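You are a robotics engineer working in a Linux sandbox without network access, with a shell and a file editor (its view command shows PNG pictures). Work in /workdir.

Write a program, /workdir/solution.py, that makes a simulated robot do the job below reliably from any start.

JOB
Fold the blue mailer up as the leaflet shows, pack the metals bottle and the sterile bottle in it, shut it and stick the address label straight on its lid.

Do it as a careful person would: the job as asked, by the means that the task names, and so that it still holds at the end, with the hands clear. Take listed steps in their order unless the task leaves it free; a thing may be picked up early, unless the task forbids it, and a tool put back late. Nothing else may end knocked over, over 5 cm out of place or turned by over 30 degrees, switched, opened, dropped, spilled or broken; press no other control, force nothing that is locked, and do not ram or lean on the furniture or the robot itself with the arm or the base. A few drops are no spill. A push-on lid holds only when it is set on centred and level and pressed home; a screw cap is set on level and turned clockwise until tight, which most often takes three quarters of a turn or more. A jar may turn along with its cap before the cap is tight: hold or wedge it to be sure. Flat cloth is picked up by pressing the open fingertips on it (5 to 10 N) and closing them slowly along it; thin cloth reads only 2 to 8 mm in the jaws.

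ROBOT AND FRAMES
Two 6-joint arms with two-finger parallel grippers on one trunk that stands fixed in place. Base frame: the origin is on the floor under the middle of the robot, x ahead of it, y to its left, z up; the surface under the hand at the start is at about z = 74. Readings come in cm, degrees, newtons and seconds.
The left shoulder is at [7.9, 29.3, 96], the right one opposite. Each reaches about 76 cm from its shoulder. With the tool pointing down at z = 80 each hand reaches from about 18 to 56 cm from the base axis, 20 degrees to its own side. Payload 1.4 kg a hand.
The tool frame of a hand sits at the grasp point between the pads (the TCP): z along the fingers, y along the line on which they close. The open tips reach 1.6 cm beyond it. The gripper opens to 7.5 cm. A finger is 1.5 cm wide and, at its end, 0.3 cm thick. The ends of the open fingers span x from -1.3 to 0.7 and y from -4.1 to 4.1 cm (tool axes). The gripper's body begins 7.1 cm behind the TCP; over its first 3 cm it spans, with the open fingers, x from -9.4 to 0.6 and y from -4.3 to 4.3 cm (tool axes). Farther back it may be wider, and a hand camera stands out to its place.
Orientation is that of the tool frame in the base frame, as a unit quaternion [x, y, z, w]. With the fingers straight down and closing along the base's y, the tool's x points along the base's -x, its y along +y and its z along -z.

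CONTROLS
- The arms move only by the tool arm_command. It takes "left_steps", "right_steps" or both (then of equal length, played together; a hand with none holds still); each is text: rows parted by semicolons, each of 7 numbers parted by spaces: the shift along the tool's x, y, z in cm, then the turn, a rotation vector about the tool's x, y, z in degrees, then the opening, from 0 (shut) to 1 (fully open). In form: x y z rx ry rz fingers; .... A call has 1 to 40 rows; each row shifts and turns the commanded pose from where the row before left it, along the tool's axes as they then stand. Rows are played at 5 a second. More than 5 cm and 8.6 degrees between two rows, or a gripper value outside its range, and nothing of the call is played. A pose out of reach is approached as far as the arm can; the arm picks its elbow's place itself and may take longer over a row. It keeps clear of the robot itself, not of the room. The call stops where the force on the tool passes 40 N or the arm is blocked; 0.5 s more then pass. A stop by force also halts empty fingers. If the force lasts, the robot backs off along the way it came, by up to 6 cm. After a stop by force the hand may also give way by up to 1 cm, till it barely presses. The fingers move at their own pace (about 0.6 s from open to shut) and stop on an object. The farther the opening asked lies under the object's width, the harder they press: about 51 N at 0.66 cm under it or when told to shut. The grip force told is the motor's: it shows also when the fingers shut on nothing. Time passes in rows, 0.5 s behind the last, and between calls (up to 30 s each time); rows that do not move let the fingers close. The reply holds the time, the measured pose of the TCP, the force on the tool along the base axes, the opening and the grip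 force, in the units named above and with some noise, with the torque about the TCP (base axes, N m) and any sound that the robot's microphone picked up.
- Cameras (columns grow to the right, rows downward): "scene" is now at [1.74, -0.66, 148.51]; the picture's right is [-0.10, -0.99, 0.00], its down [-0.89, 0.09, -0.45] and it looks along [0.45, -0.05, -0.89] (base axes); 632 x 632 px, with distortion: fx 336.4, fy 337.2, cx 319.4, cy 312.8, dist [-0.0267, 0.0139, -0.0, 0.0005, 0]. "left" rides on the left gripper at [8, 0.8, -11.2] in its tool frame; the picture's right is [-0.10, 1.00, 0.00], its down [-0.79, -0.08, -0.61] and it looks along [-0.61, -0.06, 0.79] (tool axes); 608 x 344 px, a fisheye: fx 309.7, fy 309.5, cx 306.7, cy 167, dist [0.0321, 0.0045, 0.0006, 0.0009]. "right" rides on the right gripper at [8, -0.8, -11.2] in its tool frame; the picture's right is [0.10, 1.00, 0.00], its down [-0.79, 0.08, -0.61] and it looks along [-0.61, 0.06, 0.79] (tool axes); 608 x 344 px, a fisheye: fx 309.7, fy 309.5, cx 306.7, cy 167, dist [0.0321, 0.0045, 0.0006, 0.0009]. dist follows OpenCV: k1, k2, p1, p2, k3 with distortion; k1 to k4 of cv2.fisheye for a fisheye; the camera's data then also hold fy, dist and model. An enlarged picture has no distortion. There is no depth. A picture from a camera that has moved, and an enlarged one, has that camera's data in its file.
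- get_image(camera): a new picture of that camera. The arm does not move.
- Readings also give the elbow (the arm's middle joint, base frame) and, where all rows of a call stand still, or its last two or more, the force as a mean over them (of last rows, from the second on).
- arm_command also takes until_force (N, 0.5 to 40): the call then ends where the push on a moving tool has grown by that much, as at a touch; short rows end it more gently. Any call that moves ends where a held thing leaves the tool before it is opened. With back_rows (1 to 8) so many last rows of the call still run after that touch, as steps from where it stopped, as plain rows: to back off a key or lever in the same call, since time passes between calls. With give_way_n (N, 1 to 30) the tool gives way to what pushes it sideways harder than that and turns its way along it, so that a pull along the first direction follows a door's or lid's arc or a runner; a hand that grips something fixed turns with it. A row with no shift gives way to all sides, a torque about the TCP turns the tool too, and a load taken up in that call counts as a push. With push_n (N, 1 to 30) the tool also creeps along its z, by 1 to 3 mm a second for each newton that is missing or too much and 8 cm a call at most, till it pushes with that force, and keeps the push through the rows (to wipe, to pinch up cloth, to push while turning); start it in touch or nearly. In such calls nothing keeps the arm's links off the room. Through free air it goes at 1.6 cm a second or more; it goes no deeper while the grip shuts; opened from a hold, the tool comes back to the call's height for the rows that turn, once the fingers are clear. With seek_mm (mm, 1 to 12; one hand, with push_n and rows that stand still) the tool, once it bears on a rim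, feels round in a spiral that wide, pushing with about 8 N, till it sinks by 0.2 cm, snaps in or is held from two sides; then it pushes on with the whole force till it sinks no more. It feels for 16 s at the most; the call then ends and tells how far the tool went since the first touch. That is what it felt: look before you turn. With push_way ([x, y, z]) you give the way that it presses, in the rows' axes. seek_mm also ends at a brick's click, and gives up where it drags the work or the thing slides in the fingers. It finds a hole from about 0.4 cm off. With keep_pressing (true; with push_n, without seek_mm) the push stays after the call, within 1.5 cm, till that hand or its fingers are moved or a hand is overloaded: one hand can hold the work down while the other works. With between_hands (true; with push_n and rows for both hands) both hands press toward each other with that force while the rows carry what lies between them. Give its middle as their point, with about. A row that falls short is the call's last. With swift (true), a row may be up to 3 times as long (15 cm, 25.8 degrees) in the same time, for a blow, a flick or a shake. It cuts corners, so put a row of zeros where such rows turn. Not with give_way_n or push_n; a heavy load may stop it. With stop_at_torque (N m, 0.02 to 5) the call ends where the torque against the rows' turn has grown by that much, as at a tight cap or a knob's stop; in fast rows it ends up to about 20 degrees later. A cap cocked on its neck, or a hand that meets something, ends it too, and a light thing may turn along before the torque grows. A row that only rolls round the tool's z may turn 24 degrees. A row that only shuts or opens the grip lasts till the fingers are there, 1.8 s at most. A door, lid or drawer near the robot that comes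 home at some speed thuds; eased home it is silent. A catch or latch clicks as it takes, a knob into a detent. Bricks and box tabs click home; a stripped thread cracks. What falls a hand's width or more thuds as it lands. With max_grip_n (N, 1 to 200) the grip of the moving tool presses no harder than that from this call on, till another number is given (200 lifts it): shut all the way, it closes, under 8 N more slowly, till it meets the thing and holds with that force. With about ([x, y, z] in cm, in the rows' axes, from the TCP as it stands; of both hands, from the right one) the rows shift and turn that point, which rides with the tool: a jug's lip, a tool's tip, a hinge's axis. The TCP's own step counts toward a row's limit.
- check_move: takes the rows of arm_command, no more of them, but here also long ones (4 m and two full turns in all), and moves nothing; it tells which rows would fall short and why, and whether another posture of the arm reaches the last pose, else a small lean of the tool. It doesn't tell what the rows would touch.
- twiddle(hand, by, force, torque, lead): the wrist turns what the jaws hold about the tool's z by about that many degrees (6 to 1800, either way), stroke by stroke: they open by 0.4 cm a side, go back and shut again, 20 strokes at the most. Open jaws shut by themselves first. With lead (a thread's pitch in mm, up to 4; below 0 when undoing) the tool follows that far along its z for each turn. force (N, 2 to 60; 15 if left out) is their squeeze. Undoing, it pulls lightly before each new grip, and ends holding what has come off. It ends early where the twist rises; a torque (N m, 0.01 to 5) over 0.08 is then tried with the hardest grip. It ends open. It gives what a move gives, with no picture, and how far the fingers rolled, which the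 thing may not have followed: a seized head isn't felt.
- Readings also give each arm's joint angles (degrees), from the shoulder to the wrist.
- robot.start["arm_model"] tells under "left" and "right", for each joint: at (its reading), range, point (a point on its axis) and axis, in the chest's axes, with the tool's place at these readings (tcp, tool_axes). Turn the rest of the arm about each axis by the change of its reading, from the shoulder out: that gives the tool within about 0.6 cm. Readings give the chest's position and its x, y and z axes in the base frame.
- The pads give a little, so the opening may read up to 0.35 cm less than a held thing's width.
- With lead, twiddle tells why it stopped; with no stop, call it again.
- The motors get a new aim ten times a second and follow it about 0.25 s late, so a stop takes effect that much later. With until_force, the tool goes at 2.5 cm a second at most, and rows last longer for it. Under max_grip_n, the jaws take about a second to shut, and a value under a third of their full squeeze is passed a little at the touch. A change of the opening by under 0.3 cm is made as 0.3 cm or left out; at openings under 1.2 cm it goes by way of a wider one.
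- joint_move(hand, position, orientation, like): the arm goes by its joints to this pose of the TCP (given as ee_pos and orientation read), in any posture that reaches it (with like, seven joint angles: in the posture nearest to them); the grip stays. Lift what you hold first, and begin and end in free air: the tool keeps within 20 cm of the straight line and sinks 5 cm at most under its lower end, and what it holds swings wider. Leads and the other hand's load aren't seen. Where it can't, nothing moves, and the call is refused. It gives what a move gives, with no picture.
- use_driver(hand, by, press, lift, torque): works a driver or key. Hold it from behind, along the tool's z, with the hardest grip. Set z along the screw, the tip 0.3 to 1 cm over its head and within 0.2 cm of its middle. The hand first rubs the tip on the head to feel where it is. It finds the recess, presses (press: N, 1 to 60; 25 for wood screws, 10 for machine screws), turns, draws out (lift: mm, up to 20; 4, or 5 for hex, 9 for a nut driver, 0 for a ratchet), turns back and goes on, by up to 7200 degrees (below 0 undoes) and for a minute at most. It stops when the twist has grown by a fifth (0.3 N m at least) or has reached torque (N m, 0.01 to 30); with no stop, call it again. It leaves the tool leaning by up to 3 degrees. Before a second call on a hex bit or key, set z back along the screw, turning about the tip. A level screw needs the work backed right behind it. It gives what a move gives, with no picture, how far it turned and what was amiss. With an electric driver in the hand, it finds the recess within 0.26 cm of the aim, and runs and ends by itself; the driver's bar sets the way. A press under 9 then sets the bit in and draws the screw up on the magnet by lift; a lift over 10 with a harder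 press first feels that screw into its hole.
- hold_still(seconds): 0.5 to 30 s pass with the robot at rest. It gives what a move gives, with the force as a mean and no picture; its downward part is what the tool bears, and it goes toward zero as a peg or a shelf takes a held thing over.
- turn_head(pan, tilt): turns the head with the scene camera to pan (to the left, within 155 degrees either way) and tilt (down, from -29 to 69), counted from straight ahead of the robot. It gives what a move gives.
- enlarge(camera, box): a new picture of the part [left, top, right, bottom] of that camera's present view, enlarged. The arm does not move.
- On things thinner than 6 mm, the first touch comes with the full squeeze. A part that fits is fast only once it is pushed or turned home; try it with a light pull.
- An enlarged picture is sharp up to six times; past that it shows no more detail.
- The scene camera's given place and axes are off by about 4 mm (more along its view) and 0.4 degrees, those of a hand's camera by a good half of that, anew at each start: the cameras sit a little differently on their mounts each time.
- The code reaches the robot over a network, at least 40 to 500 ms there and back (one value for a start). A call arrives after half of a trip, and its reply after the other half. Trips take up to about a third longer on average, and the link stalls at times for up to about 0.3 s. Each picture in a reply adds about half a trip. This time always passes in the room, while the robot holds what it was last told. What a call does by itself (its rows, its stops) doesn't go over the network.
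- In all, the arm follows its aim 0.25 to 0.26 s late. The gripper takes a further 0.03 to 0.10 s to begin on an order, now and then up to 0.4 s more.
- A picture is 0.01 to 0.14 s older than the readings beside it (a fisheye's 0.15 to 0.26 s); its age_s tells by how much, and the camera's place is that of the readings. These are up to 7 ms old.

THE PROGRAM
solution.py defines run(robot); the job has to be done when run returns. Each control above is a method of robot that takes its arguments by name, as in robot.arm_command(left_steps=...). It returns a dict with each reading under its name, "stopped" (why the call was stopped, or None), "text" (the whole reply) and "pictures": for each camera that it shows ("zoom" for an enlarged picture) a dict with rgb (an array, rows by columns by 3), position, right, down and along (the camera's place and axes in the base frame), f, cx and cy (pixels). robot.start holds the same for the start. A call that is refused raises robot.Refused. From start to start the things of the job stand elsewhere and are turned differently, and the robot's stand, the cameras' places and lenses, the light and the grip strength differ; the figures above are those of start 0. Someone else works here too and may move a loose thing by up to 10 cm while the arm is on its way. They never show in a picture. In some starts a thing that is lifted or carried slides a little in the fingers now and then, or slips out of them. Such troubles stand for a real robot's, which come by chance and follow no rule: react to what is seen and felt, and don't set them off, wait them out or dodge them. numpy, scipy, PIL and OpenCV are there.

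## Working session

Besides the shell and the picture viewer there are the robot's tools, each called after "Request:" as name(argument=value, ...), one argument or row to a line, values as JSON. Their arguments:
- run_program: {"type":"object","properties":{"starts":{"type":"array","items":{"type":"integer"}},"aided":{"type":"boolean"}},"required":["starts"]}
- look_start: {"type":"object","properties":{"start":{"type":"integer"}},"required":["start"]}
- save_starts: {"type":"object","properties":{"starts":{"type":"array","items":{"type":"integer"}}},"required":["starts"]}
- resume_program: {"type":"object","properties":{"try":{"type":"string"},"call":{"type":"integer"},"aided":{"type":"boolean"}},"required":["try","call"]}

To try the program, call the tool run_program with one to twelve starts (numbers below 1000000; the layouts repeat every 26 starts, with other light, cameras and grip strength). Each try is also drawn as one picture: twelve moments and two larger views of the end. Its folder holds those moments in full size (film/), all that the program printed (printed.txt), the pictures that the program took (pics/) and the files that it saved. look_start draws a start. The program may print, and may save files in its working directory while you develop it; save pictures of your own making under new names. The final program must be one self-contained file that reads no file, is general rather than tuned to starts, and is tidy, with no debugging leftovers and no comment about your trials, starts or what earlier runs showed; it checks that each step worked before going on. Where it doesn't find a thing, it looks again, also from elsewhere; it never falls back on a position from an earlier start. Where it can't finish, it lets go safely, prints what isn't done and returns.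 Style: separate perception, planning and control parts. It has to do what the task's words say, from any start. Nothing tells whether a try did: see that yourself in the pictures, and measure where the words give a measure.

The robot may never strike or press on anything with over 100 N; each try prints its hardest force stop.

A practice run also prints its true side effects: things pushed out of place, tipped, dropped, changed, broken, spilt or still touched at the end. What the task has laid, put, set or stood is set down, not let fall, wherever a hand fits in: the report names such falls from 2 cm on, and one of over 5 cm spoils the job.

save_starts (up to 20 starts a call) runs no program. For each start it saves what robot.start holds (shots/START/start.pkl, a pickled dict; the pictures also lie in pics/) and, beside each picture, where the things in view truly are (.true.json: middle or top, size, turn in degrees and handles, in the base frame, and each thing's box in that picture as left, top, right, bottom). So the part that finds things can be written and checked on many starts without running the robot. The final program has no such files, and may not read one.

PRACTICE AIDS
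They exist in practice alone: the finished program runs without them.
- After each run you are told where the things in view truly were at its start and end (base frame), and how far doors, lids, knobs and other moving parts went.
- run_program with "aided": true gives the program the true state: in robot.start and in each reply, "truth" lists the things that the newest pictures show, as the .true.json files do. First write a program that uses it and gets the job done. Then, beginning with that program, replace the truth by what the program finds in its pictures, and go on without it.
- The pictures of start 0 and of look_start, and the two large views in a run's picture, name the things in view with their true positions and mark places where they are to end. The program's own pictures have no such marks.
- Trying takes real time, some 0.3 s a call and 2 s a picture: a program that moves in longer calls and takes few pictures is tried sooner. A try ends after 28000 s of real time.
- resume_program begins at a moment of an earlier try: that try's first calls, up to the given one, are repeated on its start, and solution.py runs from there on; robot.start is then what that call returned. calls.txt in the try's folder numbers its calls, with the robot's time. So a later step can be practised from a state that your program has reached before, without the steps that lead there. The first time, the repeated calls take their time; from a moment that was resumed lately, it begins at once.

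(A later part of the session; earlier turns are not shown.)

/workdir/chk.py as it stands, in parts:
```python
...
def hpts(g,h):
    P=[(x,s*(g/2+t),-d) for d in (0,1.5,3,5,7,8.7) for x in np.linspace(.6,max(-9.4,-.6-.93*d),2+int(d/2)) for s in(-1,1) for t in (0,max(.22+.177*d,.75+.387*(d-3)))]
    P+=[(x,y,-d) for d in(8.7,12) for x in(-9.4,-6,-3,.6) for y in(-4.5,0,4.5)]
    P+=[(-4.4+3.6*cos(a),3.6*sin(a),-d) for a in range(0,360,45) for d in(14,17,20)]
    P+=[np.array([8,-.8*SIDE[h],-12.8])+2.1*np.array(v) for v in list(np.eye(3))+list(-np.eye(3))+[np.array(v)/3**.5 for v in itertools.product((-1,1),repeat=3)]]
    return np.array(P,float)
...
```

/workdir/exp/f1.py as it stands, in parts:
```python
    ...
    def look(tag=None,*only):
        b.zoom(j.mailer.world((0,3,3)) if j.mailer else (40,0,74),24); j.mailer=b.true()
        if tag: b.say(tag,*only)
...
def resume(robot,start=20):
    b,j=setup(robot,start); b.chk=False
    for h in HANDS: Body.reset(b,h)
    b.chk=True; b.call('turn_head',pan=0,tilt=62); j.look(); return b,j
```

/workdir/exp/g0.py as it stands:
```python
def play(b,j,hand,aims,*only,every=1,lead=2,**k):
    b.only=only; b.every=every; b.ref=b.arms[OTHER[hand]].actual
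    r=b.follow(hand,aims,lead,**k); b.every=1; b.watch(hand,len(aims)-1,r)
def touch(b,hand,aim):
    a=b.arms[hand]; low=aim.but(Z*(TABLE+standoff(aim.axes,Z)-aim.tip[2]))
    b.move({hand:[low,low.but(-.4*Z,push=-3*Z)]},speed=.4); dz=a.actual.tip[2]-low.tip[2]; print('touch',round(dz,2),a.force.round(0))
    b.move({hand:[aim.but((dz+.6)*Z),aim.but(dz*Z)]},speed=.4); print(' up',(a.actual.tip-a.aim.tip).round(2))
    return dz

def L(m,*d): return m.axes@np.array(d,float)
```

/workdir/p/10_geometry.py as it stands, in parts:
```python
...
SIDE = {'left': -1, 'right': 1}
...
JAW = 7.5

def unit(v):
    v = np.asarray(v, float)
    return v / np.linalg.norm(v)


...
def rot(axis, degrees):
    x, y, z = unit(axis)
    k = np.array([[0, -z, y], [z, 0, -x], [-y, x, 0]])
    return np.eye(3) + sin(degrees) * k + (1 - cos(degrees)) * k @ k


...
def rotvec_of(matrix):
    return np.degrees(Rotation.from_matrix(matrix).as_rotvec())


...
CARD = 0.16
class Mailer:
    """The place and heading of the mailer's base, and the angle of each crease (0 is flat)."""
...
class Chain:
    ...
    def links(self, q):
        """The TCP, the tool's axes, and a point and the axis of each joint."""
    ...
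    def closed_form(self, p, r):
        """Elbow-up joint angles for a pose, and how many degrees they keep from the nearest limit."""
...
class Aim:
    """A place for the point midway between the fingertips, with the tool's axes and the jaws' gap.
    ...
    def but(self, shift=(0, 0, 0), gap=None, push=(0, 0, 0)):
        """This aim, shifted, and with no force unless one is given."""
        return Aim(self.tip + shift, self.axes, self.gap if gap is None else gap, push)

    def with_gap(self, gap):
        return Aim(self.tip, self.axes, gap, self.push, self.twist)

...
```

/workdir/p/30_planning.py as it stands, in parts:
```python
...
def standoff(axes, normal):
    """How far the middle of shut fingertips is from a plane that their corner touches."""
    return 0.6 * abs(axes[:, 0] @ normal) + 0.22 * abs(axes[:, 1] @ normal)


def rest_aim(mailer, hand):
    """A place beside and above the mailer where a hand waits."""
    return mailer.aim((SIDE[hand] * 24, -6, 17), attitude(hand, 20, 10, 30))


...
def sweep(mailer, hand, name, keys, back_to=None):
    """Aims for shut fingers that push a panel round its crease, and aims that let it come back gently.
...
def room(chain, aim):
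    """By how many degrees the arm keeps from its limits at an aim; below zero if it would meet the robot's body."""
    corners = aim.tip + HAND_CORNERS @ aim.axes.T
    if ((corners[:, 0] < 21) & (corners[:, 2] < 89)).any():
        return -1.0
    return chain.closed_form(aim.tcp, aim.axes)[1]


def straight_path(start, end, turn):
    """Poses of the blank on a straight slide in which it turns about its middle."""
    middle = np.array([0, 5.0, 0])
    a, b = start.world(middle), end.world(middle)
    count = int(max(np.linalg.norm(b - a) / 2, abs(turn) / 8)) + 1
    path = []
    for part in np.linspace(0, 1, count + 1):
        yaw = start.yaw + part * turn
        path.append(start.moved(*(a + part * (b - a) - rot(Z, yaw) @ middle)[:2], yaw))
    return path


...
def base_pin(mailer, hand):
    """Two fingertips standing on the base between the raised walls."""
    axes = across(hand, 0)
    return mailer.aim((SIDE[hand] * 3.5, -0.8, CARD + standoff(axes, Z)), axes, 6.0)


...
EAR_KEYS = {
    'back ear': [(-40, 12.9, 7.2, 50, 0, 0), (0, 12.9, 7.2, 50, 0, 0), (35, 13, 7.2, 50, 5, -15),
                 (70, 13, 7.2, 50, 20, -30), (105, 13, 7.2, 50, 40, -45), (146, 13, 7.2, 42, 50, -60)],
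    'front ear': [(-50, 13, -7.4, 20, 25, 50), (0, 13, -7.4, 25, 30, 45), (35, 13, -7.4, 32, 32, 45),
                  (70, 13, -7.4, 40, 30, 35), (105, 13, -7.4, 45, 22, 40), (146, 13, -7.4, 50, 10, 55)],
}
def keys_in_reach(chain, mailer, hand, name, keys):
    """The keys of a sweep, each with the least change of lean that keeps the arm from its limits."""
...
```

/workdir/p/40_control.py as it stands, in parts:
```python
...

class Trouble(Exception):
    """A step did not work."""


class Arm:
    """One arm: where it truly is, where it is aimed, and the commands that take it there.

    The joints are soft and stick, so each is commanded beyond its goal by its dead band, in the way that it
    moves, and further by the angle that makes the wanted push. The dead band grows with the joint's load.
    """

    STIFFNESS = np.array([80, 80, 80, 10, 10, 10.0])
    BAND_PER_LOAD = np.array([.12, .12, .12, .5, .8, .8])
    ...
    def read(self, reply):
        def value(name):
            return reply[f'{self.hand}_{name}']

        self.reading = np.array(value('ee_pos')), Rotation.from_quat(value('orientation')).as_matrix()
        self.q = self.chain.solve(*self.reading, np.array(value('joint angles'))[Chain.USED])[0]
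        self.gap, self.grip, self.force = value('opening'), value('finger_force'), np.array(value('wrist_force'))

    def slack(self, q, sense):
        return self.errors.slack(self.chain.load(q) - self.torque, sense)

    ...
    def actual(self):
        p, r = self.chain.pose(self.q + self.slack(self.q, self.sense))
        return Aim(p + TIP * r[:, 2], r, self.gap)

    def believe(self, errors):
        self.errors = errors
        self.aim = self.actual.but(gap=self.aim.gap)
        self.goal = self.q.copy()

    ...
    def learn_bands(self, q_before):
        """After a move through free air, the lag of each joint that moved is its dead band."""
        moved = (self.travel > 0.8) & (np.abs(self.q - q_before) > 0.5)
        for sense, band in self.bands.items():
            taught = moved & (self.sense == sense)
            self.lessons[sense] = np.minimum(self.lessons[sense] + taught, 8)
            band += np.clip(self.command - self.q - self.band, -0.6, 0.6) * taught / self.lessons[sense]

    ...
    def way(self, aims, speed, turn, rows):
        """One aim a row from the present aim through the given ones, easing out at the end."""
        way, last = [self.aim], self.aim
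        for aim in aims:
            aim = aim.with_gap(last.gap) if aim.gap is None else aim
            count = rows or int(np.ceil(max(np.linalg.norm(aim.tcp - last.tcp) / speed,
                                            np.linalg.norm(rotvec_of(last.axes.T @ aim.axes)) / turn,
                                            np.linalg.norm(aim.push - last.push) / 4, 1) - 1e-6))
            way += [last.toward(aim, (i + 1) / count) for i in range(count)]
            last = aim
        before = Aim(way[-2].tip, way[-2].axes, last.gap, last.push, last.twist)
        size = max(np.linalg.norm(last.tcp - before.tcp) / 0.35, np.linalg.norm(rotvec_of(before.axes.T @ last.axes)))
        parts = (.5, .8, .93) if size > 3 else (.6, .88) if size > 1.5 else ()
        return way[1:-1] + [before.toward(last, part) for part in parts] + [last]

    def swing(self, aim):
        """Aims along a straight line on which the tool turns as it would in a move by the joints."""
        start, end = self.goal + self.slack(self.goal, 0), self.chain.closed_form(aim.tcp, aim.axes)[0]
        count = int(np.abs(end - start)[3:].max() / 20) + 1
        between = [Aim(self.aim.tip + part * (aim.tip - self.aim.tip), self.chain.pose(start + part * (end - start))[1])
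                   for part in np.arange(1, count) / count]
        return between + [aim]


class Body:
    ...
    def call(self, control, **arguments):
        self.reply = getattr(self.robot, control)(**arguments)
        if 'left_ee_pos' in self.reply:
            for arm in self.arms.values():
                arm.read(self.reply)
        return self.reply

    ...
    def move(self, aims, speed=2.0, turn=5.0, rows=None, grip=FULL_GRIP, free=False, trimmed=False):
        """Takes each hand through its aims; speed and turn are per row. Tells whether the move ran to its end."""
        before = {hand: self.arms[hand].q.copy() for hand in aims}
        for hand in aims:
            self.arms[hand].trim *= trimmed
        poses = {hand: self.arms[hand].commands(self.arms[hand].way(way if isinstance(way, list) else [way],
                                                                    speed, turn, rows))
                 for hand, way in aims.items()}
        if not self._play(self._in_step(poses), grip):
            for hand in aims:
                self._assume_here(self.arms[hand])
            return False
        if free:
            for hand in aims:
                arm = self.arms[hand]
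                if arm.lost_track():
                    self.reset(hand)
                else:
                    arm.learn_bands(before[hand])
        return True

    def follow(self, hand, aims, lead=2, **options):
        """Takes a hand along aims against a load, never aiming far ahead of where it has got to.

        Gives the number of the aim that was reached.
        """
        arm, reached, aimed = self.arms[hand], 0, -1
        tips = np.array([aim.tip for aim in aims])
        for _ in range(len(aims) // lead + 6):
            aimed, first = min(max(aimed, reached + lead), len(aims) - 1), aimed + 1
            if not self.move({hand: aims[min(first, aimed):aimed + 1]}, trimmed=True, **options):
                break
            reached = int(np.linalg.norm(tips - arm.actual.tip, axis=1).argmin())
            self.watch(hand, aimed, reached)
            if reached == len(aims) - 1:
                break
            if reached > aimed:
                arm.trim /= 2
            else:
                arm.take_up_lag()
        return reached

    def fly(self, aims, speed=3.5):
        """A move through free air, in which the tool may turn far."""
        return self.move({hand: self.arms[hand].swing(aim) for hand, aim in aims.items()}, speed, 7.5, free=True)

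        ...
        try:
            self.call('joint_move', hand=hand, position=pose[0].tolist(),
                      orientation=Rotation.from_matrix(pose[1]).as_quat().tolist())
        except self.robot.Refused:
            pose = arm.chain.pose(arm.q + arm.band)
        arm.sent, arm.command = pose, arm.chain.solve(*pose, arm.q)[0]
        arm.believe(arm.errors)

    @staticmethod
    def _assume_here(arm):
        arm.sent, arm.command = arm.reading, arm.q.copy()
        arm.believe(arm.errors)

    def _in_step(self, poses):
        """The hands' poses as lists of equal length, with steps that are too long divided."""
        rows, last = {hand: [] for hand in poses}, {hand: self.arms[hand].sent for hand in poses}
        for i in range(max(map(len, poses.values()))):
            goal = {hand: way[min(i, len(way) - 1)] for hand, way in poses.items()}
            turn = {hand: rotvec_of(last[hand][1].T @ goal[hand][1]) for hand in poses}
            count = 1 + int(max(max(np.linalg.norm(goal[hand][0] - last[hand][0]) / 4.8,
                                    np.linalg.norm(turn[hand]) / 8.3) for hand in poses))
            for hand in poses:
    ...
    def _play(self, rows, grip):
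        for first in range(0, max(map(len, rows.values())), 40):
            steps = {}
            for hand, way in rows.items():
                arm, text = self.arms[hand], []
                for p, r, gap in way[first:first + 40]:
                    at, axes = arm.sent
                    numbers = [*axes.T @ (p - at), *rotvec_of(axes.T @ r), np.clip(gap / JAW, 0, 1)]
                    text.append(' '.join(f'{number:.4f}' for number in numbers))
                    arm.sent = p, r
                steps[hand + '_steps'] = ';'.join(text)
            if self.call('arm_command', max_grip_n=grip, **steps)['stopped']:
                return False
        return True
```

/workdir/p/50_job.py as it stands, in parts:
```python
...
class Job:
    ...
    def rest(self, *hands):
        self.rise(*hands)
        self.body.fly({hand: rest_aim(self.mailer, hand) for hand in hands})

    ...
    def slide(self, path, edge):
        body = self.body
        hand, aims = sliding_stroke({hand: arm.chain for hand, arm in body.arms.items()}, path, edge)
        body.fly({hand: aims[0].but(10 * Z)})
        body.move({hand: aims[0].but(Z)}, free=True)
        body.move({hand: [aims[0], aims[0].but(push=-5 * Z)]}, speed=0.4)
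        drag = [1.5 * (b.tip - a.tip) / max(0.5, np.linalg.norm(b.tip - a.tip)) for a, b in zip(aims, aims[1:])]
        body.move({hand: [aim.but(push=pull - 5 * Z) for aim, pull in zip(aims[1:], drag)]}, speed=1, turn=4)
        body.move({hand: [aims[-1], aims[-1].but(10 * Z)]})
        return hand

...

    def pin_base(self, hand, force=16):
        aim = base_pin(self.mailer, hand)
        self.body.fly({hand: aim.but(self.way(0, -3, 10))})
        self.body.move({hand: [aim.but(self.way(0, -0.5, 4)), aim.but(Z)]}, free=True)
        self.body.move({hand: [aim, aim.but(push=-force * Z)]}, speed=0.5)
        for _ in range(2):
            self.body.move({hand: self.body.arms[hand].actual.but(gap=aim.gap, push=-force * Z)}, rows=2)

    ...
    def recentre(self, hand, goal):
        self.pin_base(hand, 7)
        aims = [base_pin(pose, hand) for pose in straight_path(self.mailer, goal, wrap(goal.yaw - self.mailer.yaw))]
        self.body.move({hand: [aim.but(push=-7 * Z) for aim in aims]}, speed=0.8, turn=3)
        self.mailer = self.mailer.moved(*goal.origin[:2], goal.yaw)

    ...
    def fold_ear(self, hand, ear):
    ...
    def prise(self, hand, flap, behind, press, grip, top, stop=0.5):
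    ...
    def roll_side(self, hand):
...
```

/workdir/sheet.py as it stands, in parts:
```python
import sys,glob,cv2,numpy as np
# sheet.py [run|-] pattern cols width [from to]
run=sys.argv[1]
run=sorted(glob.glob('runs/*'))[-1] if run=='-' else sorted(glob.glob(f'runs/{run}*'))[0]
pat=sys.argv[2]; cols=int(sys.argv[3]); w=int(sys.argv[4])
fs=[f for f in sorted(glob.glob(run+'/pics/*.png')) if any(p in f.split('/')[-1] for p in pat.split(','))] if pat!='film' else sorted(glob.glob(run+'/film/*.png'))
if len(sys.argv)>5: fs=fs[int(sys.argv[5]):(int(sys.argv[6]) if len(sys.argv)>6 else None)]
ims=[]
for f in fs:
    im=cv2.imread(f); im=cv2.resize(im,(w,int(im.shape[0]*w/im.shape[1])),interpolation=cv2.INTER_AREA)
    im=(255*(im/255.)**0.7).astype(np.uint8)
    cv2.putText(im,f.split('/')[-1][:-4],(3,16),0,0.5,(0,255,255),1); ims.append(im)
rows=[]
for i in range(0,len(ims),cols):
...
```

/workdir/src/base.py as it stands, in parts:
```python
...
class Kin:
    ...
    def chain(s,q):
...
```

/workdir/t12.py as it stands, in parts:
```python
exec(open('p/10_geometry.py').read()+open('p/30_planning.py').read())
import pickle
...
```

View /workdir/v/b.png

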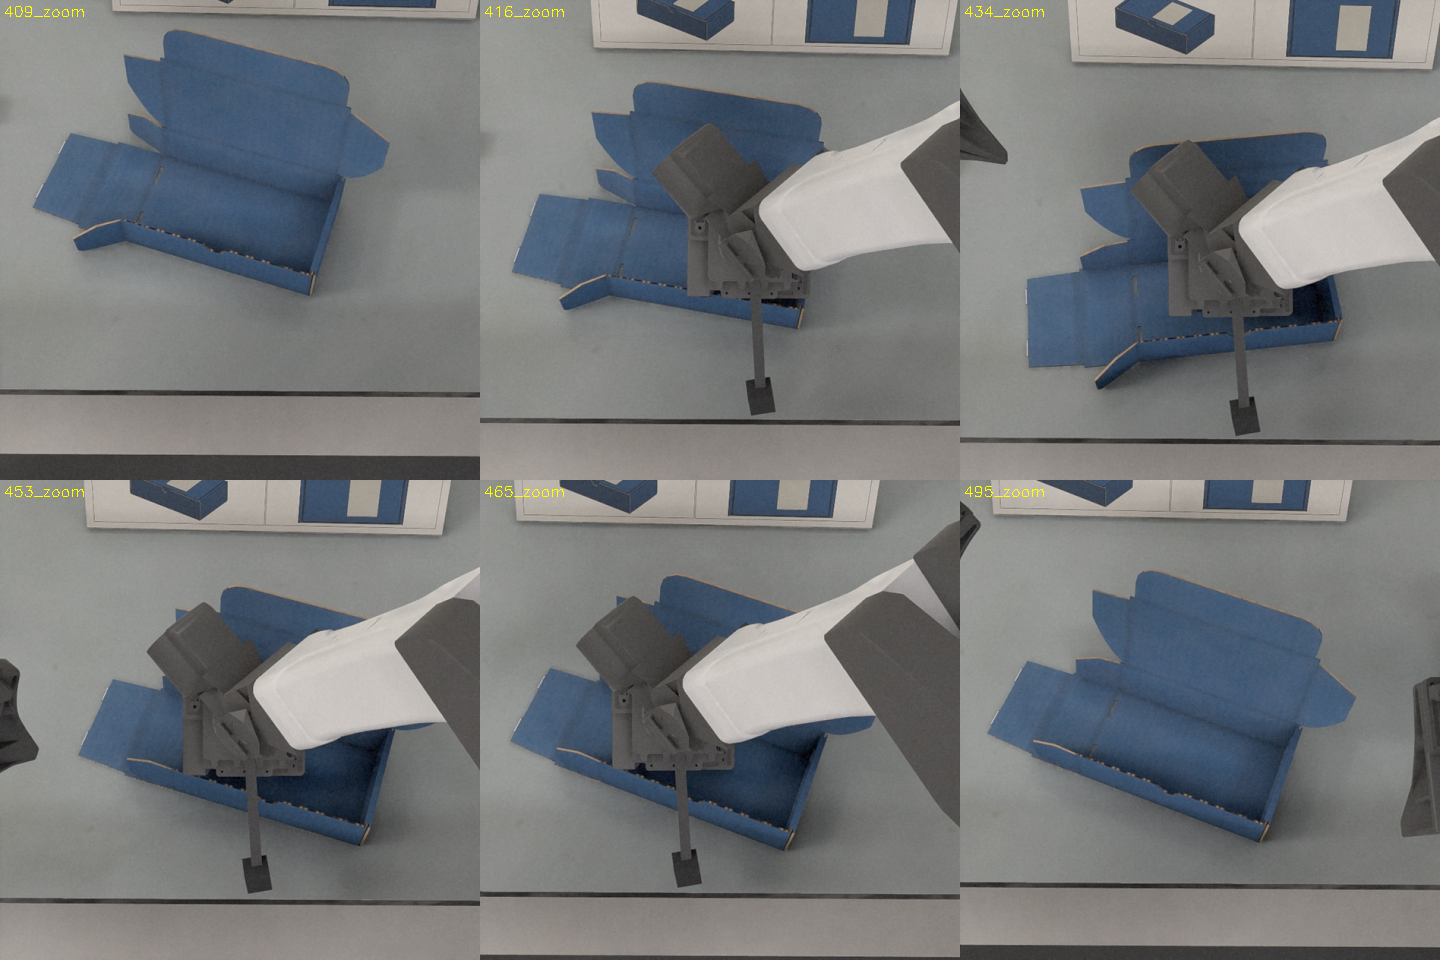

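```bash
cd /workdir && cat > t13.py <<'E'
exec(open('chk.py').read()); exec(open('p/30_planning.py').read())
m=Mailer(40.9,.4,-101,{'back':88,'front':88}); h='left'
print(CH[h].limits.T)
K=keys_in_reach(CH[h],m,h,'left back ear',EAR_KEYS['back ear']); print(np.array(K))
W,B=sweep(m,h,'left back ear',K); o=W[0].but(m.axes@[-4,0,2])
for a in [rest_aim(m,h),o.but(m.axes@[-3,0,8]),o]+W[::5]:
    q,s=CH[h].closed_form(a.tcp,a.axes); P=hpts(0,h)@a.axes.T+a.tip; _,_,pt,ax=CH[h].links(q)
    print(a.tip,q,round(s),'low %.1f'%(P[:,2].min()-74),pt[3],pt[4],ax[4].round(1))
E
python3 t13.py; ls runs/061_start20/film; sed -n 350,356p runs/061_start20/calls.txt;  python3 sheet.py 061 film 2 700 0 4
```

```text
[[-148.  -88.    2.  -88.    2. -118.]
 [ 173.  118.  175.   88.  178.  118.]]
[[-40.   12.9   7.2  50.    5.    0. ]
 [  0.   12.9   7.2  50.    0.    0. ]
 [ 35.   13.    7.2  50.    5.  -15. ]
 [ 70.   13.    7.2  50.   20.  -30. ]
 [105.   13.    7.2  50.   40.  -45. ]
 [146.   13.    7.2  42.   50.  -60. ]]
[39.6 25.1 91. ] [  1.5  16.3  98.2  59.   68.6 -40. ] 29 low 16.8 [ 40.2  29.1 116.6] [ 44.9  29.  109.7] [ 1.  -0.   0.1]
[53.4 15.9 85.8] [  1.   80.   13.8  93.2  40.2 -15.5] -17 low 11.6 [ 58.8  29.  105. ] [61.9 29.  97.2] [ 1.  -0.  -0.1]
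[52.9 13.  77.8] [  4.2  83.   25.1  75.   39.9 -10.5] -3 low 3.6 [59.2 26.  97.3] [62.8 25.8 89.7] [ 1.  -0.1 -0.1]
[52.1  9.1 75.8] [ 8.6 78.5 39.1 60.4 39.8 -3.8] 5 low 1.6 [57.8 22.2 95.3] [62.  21.6 88. ] [ 1.  -0.1  0. ]
[50.2 11.5 75.9] [ 6.2 76.1 44.2 64.  40.1 -7.4] 9 low 1.7 [57.5 24.3 95.1] [60.9 24.  87.4] [ 1.  -0.1 -0.1]
[48.1 12.2 76. ] [ 5.1 68.3 61.2 54.6 40.1 -0.5] 27 low 1.8 [55.1 25.6 94.8] [58.5 25.3 87.1] [ 1.  -0.1 -0.1]
[46.2 11.8 76.1] [ 4.9 58.4 82.7 34.8 39.2 11.9] 37 low 1.8 [50.4 26.2 94.5] [54.8 25.8 87.4] [ 1.  -0.1  0.1]
[44.7 10.3 76.1] [  5.9  50.2 103.8   6.1  38.   26.8] 36 low 1.9 [44.2 26.  93.5] [50.4 25.4 87.9] [ 0.9 -0.1  0.3]
[44.3  8.3 76.1] [  8.2  48.4 118.5 -25.5  39.2  43.5] 37 low 1.9 [38.8 25.3 91. ] [46.4 24.2 87.7] [ 0.8 -0.1  0.6]
[44.9  6.5 76.1] [ 11.7  48.6 124.7 -42.3  47.4  58.4] 45 low 1.9 [36.  23.8 89.8] [44.  22.1 87.9] [ 0.6 -0.1  0.8]
00_601s.png
01_633s.png
02_633s.png
03_657s.png
04_692s.png
05_692s.png
06_730s.png
07_730s.png
08_772s.png
09_814s.png
10_814s.png
11_831s.png
350 671.1 s enlarge
351 672.7 s arm_command
352 676.5 s arm_command
353 679.4 s arm_command
354 682.0 s arm_command
355 683.5 s arm_command
356 685.3 s arm_command
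runs/061_start20 4
```

View /workdir/v/s.png

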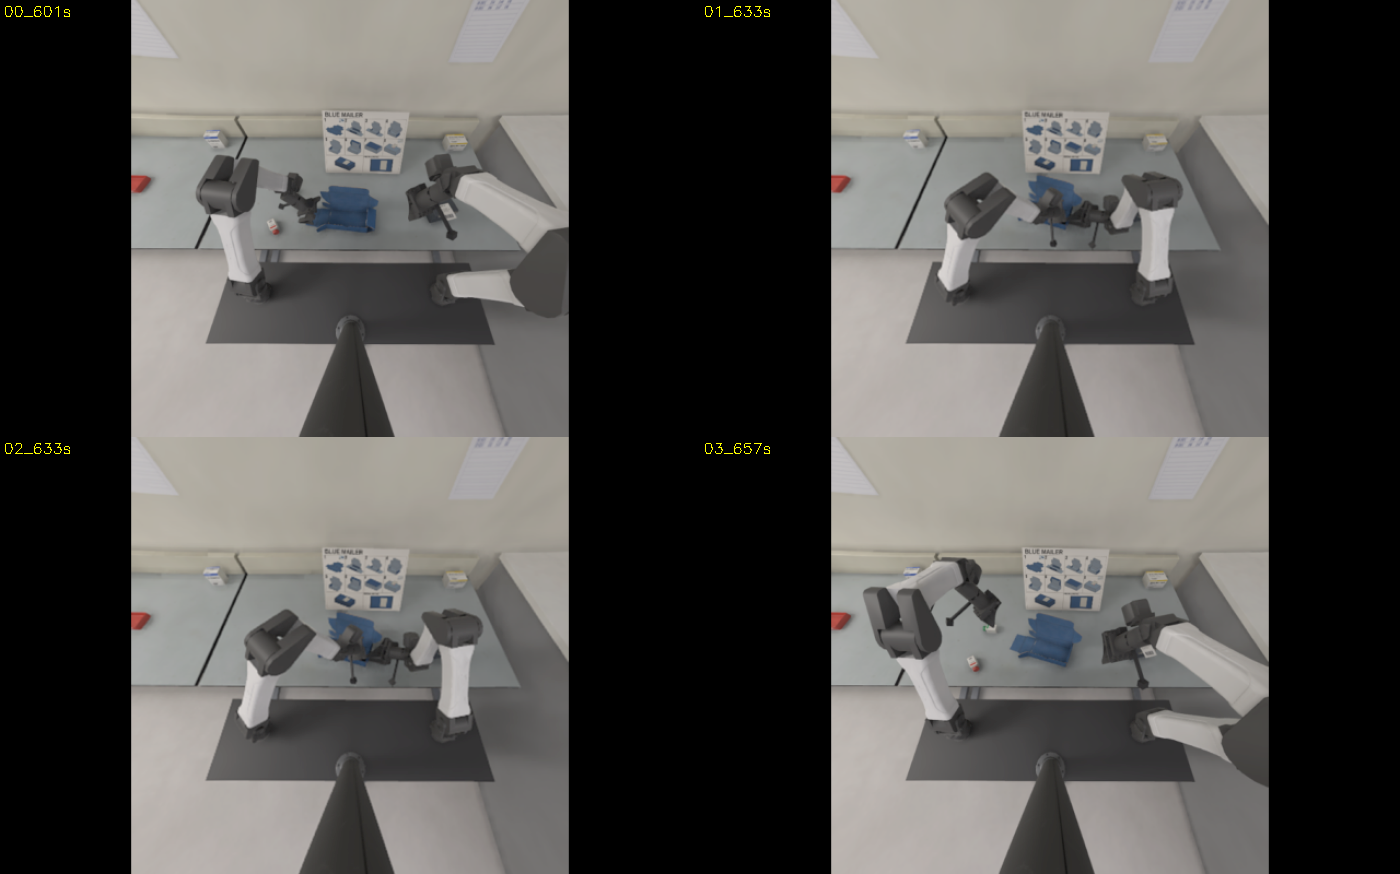

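```bash
cd /workdir && python3 - <<'E'
s=open('p/30_planning.py').read()
s=s.replace('''def straight_path(''','''def within_reach(chain, aim, spare=5.0):
    """The aim, leaned about the fingertips as little as keeps the arm from its limits."""
    pitch = np.cross(aim.tip - chain.points[0], Z)
    for lean in sorted(range(-24, 49, 2), key=abs):
        leaned = Aim(aim.tip, rot(pitch, lean) @ aim.axes, aim.gap, aim.push, aim.twist)
        if room(chain, leaned) >= spare:
            return leaned
    raise Trouble(f'{aim.tip.round()} is out of reach')


def dragging(aims, press):
    """Aims for two fingertips that press on card and drag it along, with the force that this takes."""
    friction, dragged = 0.3 * press, []
    for before, aim in zip(aims, aims[1:]):
        shift, turn = aim.tip - before.tip, np.radians(rotvec_of(aim.axes @ before.axes.T)) * JAW / 2
        size = max(0.3, np.linalg.norm(np.r_[shift, turn]))
        dragged.append(Aim(aim.tip, aim.axes, aim.gap, friction * shift / size - press * Z, friction * turn / size * JAW / 2))
    return dragged


def straight_path(''')
s=s.replace("mailer.aim((SIDE[hand] * 3.5, -0.8, CARD + standoff(axes, Z)), axes, 6.0)","mailer.aim((SIDE[hand] * 3.0, -0.8, CARD + standoff(axes, Z)), axes, JAW)")
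s=s.replace("(-40, 12.9, 7.2, 50, 0, 0), (0, 12.9, 7.2, 50, 0, 0)","(-38, 13.4, 7.2, 50, 10, 0), (0, 13, 7.2, 50, 5, 0)")
open('p/30_planning.py','w').write(s)
s=open('p/40_control.py').read()
s=s.replace('''class Trouble(Exception):
    """A step did not work."""


''','')
s=s.replace("            aim = aim.with_gap(last.gap) if aim.gap is None else aim\n","            aim = within_reach(self.chain, aim.with_gap(last.gap) if aim.gap is None else aim)\n")
s=s.replace("        start, end = self.goal + self.slack(self.goal, 0),","        aim = within_reach(self.chain, aim)\n        start, end = self.goal + self.slack(self.goal, 0),")
s=s.replace('''per row. Tells whether the move ran to its end."""''','''per row."""''')
s=s.replace('''        if not self._play(self._in_step(poses), grip):
            for hand in aims:
                self._assume_here(self.arms[hand])
            return False
''','''        self._play(self._in_step(poses), grip)
''')
s=s.replace('''                    arm.learn_bands(before[hand])
        return True
''','''                    arm.learn_bands(before[hand])
''')
s=s.replace('''            if not self.move({hand: aims[min(first, aimed):aimed + 1]}, trimmed=True, **options):
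                break
''','''            self.move({hand: aims[min(first, aimed):aimed + 1]}, trimmed=True, **options)
''')
s=s.replace("        return self.move({hand: self.arms[hand].swing","        self.move({hand: self.arms[hand].swing")
s=s.replace('''    @staticmethod
    def _assume_here(arm):
        arm.sent, arm.command = arm.reading, arm.q.copy()
        arm.believe(arm.errors)

''','')
s=s.replace('''            if self.call('arm_command', max_grip_n=grip, **steps)['stopped']:
                return False
        return True''','''            stopped = self.call('arm_command', max_grip_n=grip, **steps)['stopped']
            if stopped:
                for arm in self.arms.values():
                    arm.sent, arm.command = arm.reading, arm.q.copy()
                    arm.believe(arm.errors)
                raise Stopped(stopped)''')
s=s.replace('class Arm:','''class Stopped(Trouble):
    """The robot stopped a move; from then on neither hand presses."""


class Arm:''')
open('p/40_control.py','w').write(s)
s=open('p/10_geometry.py').read()
s=s.replace('def unit(v):','''class Trouble(Exception):
    """A step did not work."""


def unit(v):''')
open('p/10_geometry.py','w').write(s)
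s=open('p/50_job.py').read()
s=s.replace('''        body.move({hand: [aims[0], aims[0].but(push=-5 * Z)]}, speed=0.4)
        drag = [1.5 * (b.tip - a.tip) / max(0.5, np.linalg.norm(b.tip - a.tip)) for a, b in zip(aims, aims[1:])]
        body.move({hand: [aim.but(push=pull - 5 * Z) for aim, pull in zip(aims[1:], drag)]}, speed=1, turn=4)
''','''        body.move({hand: [aims[0], aims[0].but(push=-9 * Z)]}, speed=0.4)
        body.move({hand: dragging(aims, 9)}, speed=1, turn=4)
''')
s=s.replace("def pin_base(self, hand, force=16)","def pin_base(self, hand, force=24)")
s=s.replace("self.pin_base(hand, 7)","self.pin_base(hand, 12)").replace("{hand: [aim.but(push=-7 * Z) for aim in aims]}, speed=0.8","{hand: dragging(aims, 12)}, speed=0.8")
open('p/50_job.py','w').write(s)
E
cat > exp/i1.py <<'E'
def run(robot):
    b,j=resume(robot); b.chk=False; b.every=99
    j.recentre('right',Mailer(39,0,-90)); 
    for _ in 'ab': b.move({'right':b.arms['right'].actual.but(gap=7.5,push=-24*Z)},rows=3)
    j.look('centred'); j.mailer.angles|={'front':88,'back':88}
    for e in EAR_KEYS: j.fold_ear('left',e); j.look(e,'left','front','back'); j.mailer.angles|={'front':88,'back':88}
    j.prise('left','inner',1.2,26,16,34,.9); j.rest('left'); j.look('prised','left')
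    j.on=('left in','left out','left top'); j.roll_side('left'); j.rest('left','right'); j.look('end')
E
./b.sh exp/f1.py exp/g0.py exp/i1.py
```

```text
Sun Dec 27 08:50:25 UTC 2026
```

Request:
resume_program(
  try="060_start20",
  call=338,
  aided=true,
)

```text
start 20: the program crashed; ended at 753 s after 50 calls; force stops 0; side effects: kit mailer is still touched; kit mailer left inner is still touched; kit mailer left dust is still touched; picture: runs/062_start20/film.png
truly, at the start (base frame, cm): blue mailer middle [37.1, 5.7, 74.1], turned -92.0 degrees; metals bottle middle [34.9, 36.2, 75.7], turned 122.0 degrees; blue mailer inside top [37.5, 5.6, 74.2], turned -92.0 degrees; sterile bottle middle [55.1, 32.0, 75.7], turned -4.0 degrees; address label middle [40.3, -43.4, 81.5], turned -75.0 degrees; blue mailer left inner wall middle [37.8, 23.2, 74.1], turned to 0.0 degrees (shut 90.0, open 0.0); blue mailer left wall top middle [37.7, 20.5, 74.1], turned to 0.0 degrees (shut 90.0, open 0.0); blue mailer right front ear middle [29.1, -5.7, 74.1], turned to -0.0 degrees (shut 90.0, open 0.0); blue mailer left front ear middle [29.9, 17.6, 74.1], turned to -0.0 degrees (shut 90.0, open 0.0); blue mailer left outer wall middle [37.6, 17.8, 74.1], turned to 0.0 degrees (shut 90.0, open 0.0); blue mailer right outer wall middle [36.7, -6.4, 74.1], turned to 0.0 degrees (shut 90.0, open 0.0); blue mailer right wall top middle [36.6, -9.2, 74.1], turned to 0.0 degrees (shut 90.0, open 0.0); blue mailer right inner wall middle [36.5, -11.8, 74.1], turned to 0.0 degrees (shut 90.0, open 0.0); blue mailer left back ear middle [45.2, 17.0, 74.1], turned to 0.0 degrees (shut 90.0, open 0.0); blue mailer front wall middle [29.4, 5.9, 74.1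], turned to 0.0 degrees (shut 90.0, open 0.0); blue mailer right back ear middle [44.3, -6.2, 74.1], turned to 0.0 degrees (shut 90.0, open 0.0)
truly, at the end (base frame, cm): blue mailer middle [39.7, 0.6, 74.1], turned -95.0 degrees; metals bottle middle [34.9, 36.2, 75.7], turned 122.0 degrees; blue mailer inside top [40.1, 0.6, 74.2], turned -95.0 degrees; sterile bottle middle [55.1, 32.0, 75.7], turned -4.0 degrees; address label middle [40.3, -43.4, 81.5], turned -75.0 degrees; blue mailer left inner wall middle [41.1, 18.0, 74.3], turned to 6.2 degrees (shut 90.0, open 0.0); blue mailer left wall top middle [40.9, 15.4, 74.1], turned to -2.4 degrees (shut 90.0, open 0.0); blue mailer front wall middle [34.3, 1.0, 76.6], turned to 87.3 degrees (shut 90.0, open 0.0); blue mailer left outer wall middle [40.7, 12.6, 74.1], turned to -0.1 degrees (shut 90.0, open 0.0); blue mailer right front ear middle [35.8, -8.5, 76.5], turned to 89.4 degrees (shut 90.0, open 0.0); blue mailer right inner wall middle [38.9, -8.5, 76.6], turned to 83.2 degrees (shut 90.0, open 0.0); blue mailer right outer wall middle [38.9, -9.0, 76.6], turned to 89.5 degrees (shut 90.0, open 0.0); blue mailer right wall top middle [38.9, -8.8, 79.1], turned to 95.9 degrees (shut 90.0, open 0.0); blue mailer left front ear middle [37.3, 10.4, 76.6], turned to 83.7 degrees (shut 90.0, open 0.0); blue mailer left back ear middle [43.7, 9.9, 76.7], turned to 82.1 degrees (shut 90.0, open 0.0); blue mailer back wall middle [45.2, 0.1, 76.6], turned to 84.6 degrees (shut 90.0, open 0.0)
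truly, parts that move: blue mailer left inner wall turns from 90 (shut) to 0 (open) degrees: 0 at the start, 0 to 6.2 on the way, 6.2 at the end; blue mailer left wall top turns from 90 (shut) to 0 (open) degrees: 0 at the start, -2.4 to 1.6 on the way, -2.4 at the end; blue mailer right front ear turns from 90 (shut) to 0 (open) degrees: -0 at the start, -0 to 89.4 on the way, 89.4 at the end; blue mailer left front ear turns from 90 (shut) to 0 (open) degrees: -0 at the start, -32.1 to 160 on the way, 83.7 at the end; blue mailer left outer wall turns from 90 (shut) to 0 (open) degrees: 0 at the start, -0.2 to 0.2 on the way, -0.1 at the end; blue mailer right outer wall turns from 90 (shut) to 0 (open) degrees: 0 at the start, 0 to 89.5 on the way, 89.5 at the end; blue mailer right wall top turns from 90 (shut) to 0 (open) degrees: 0 at the start, 0 to 96.5 on the way, 95.9 at the end; blue mailer right inner wall turns from 90 (shut) to 0 (open) degrees: 0 at the start, 0 to 83.2 on the way, 83.2 at the end
centred #14 [39.7, 0.7, 74.1] -95.0 0 back=87 front=87 LBE=-21? LFE=-32 LW=-12 RFE=89 RI=83 RW=13 RO=90 RT=96
back ear #29 [39.7, 0.7, 74.1] -95.0 0 back=88 front=87 LBE=82 LFE=-32? LW=-12 RFE=89
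front ear #45 [39.7, 0.6, 74.1] -95.0 0 back=88 front=87 LBE=82? LFE=84 LW=-12 RFE=89
STOP 50 stopped in row 14 (left hand): the held thing left the tool; the commanded pose is now the measured one
Traceback (most recent call last):
  File "solution.py", line 985, in run
    j.prise('left','inner',1.2,26,16,34,.9); j.rest('left'); j.look('prised','left')
    ~~~~~~~^^^^^^^^^^^^^^^^^^^^^^^^^^^^^^^^
  File "solution.py", line 857, in prise
    body.move({hand: [plan.aim(-1, -0.3, 0, press, width, 3 / press)] * 2
    ~~~~~~~~~^^^^^^^^^^^^^^^^^^^^^^^^^^^^^^^^^^^^^^^^^^^^^^^^^^^^^^^^^^^^
  File "solution.py", line 686, in move
    self._play(self._in_step(poses), grip)
    ~~~~~~~~~~^^^^^^^^^^^^^^^^^^^^^^^^^^^^
  File "solution.py", line 762, in _play
    raise Stopped(stopped)
<run_path>.Stopped: stopped in row 14 (left hand): the held thing left the tool; the commanded pose is now the measured one
```

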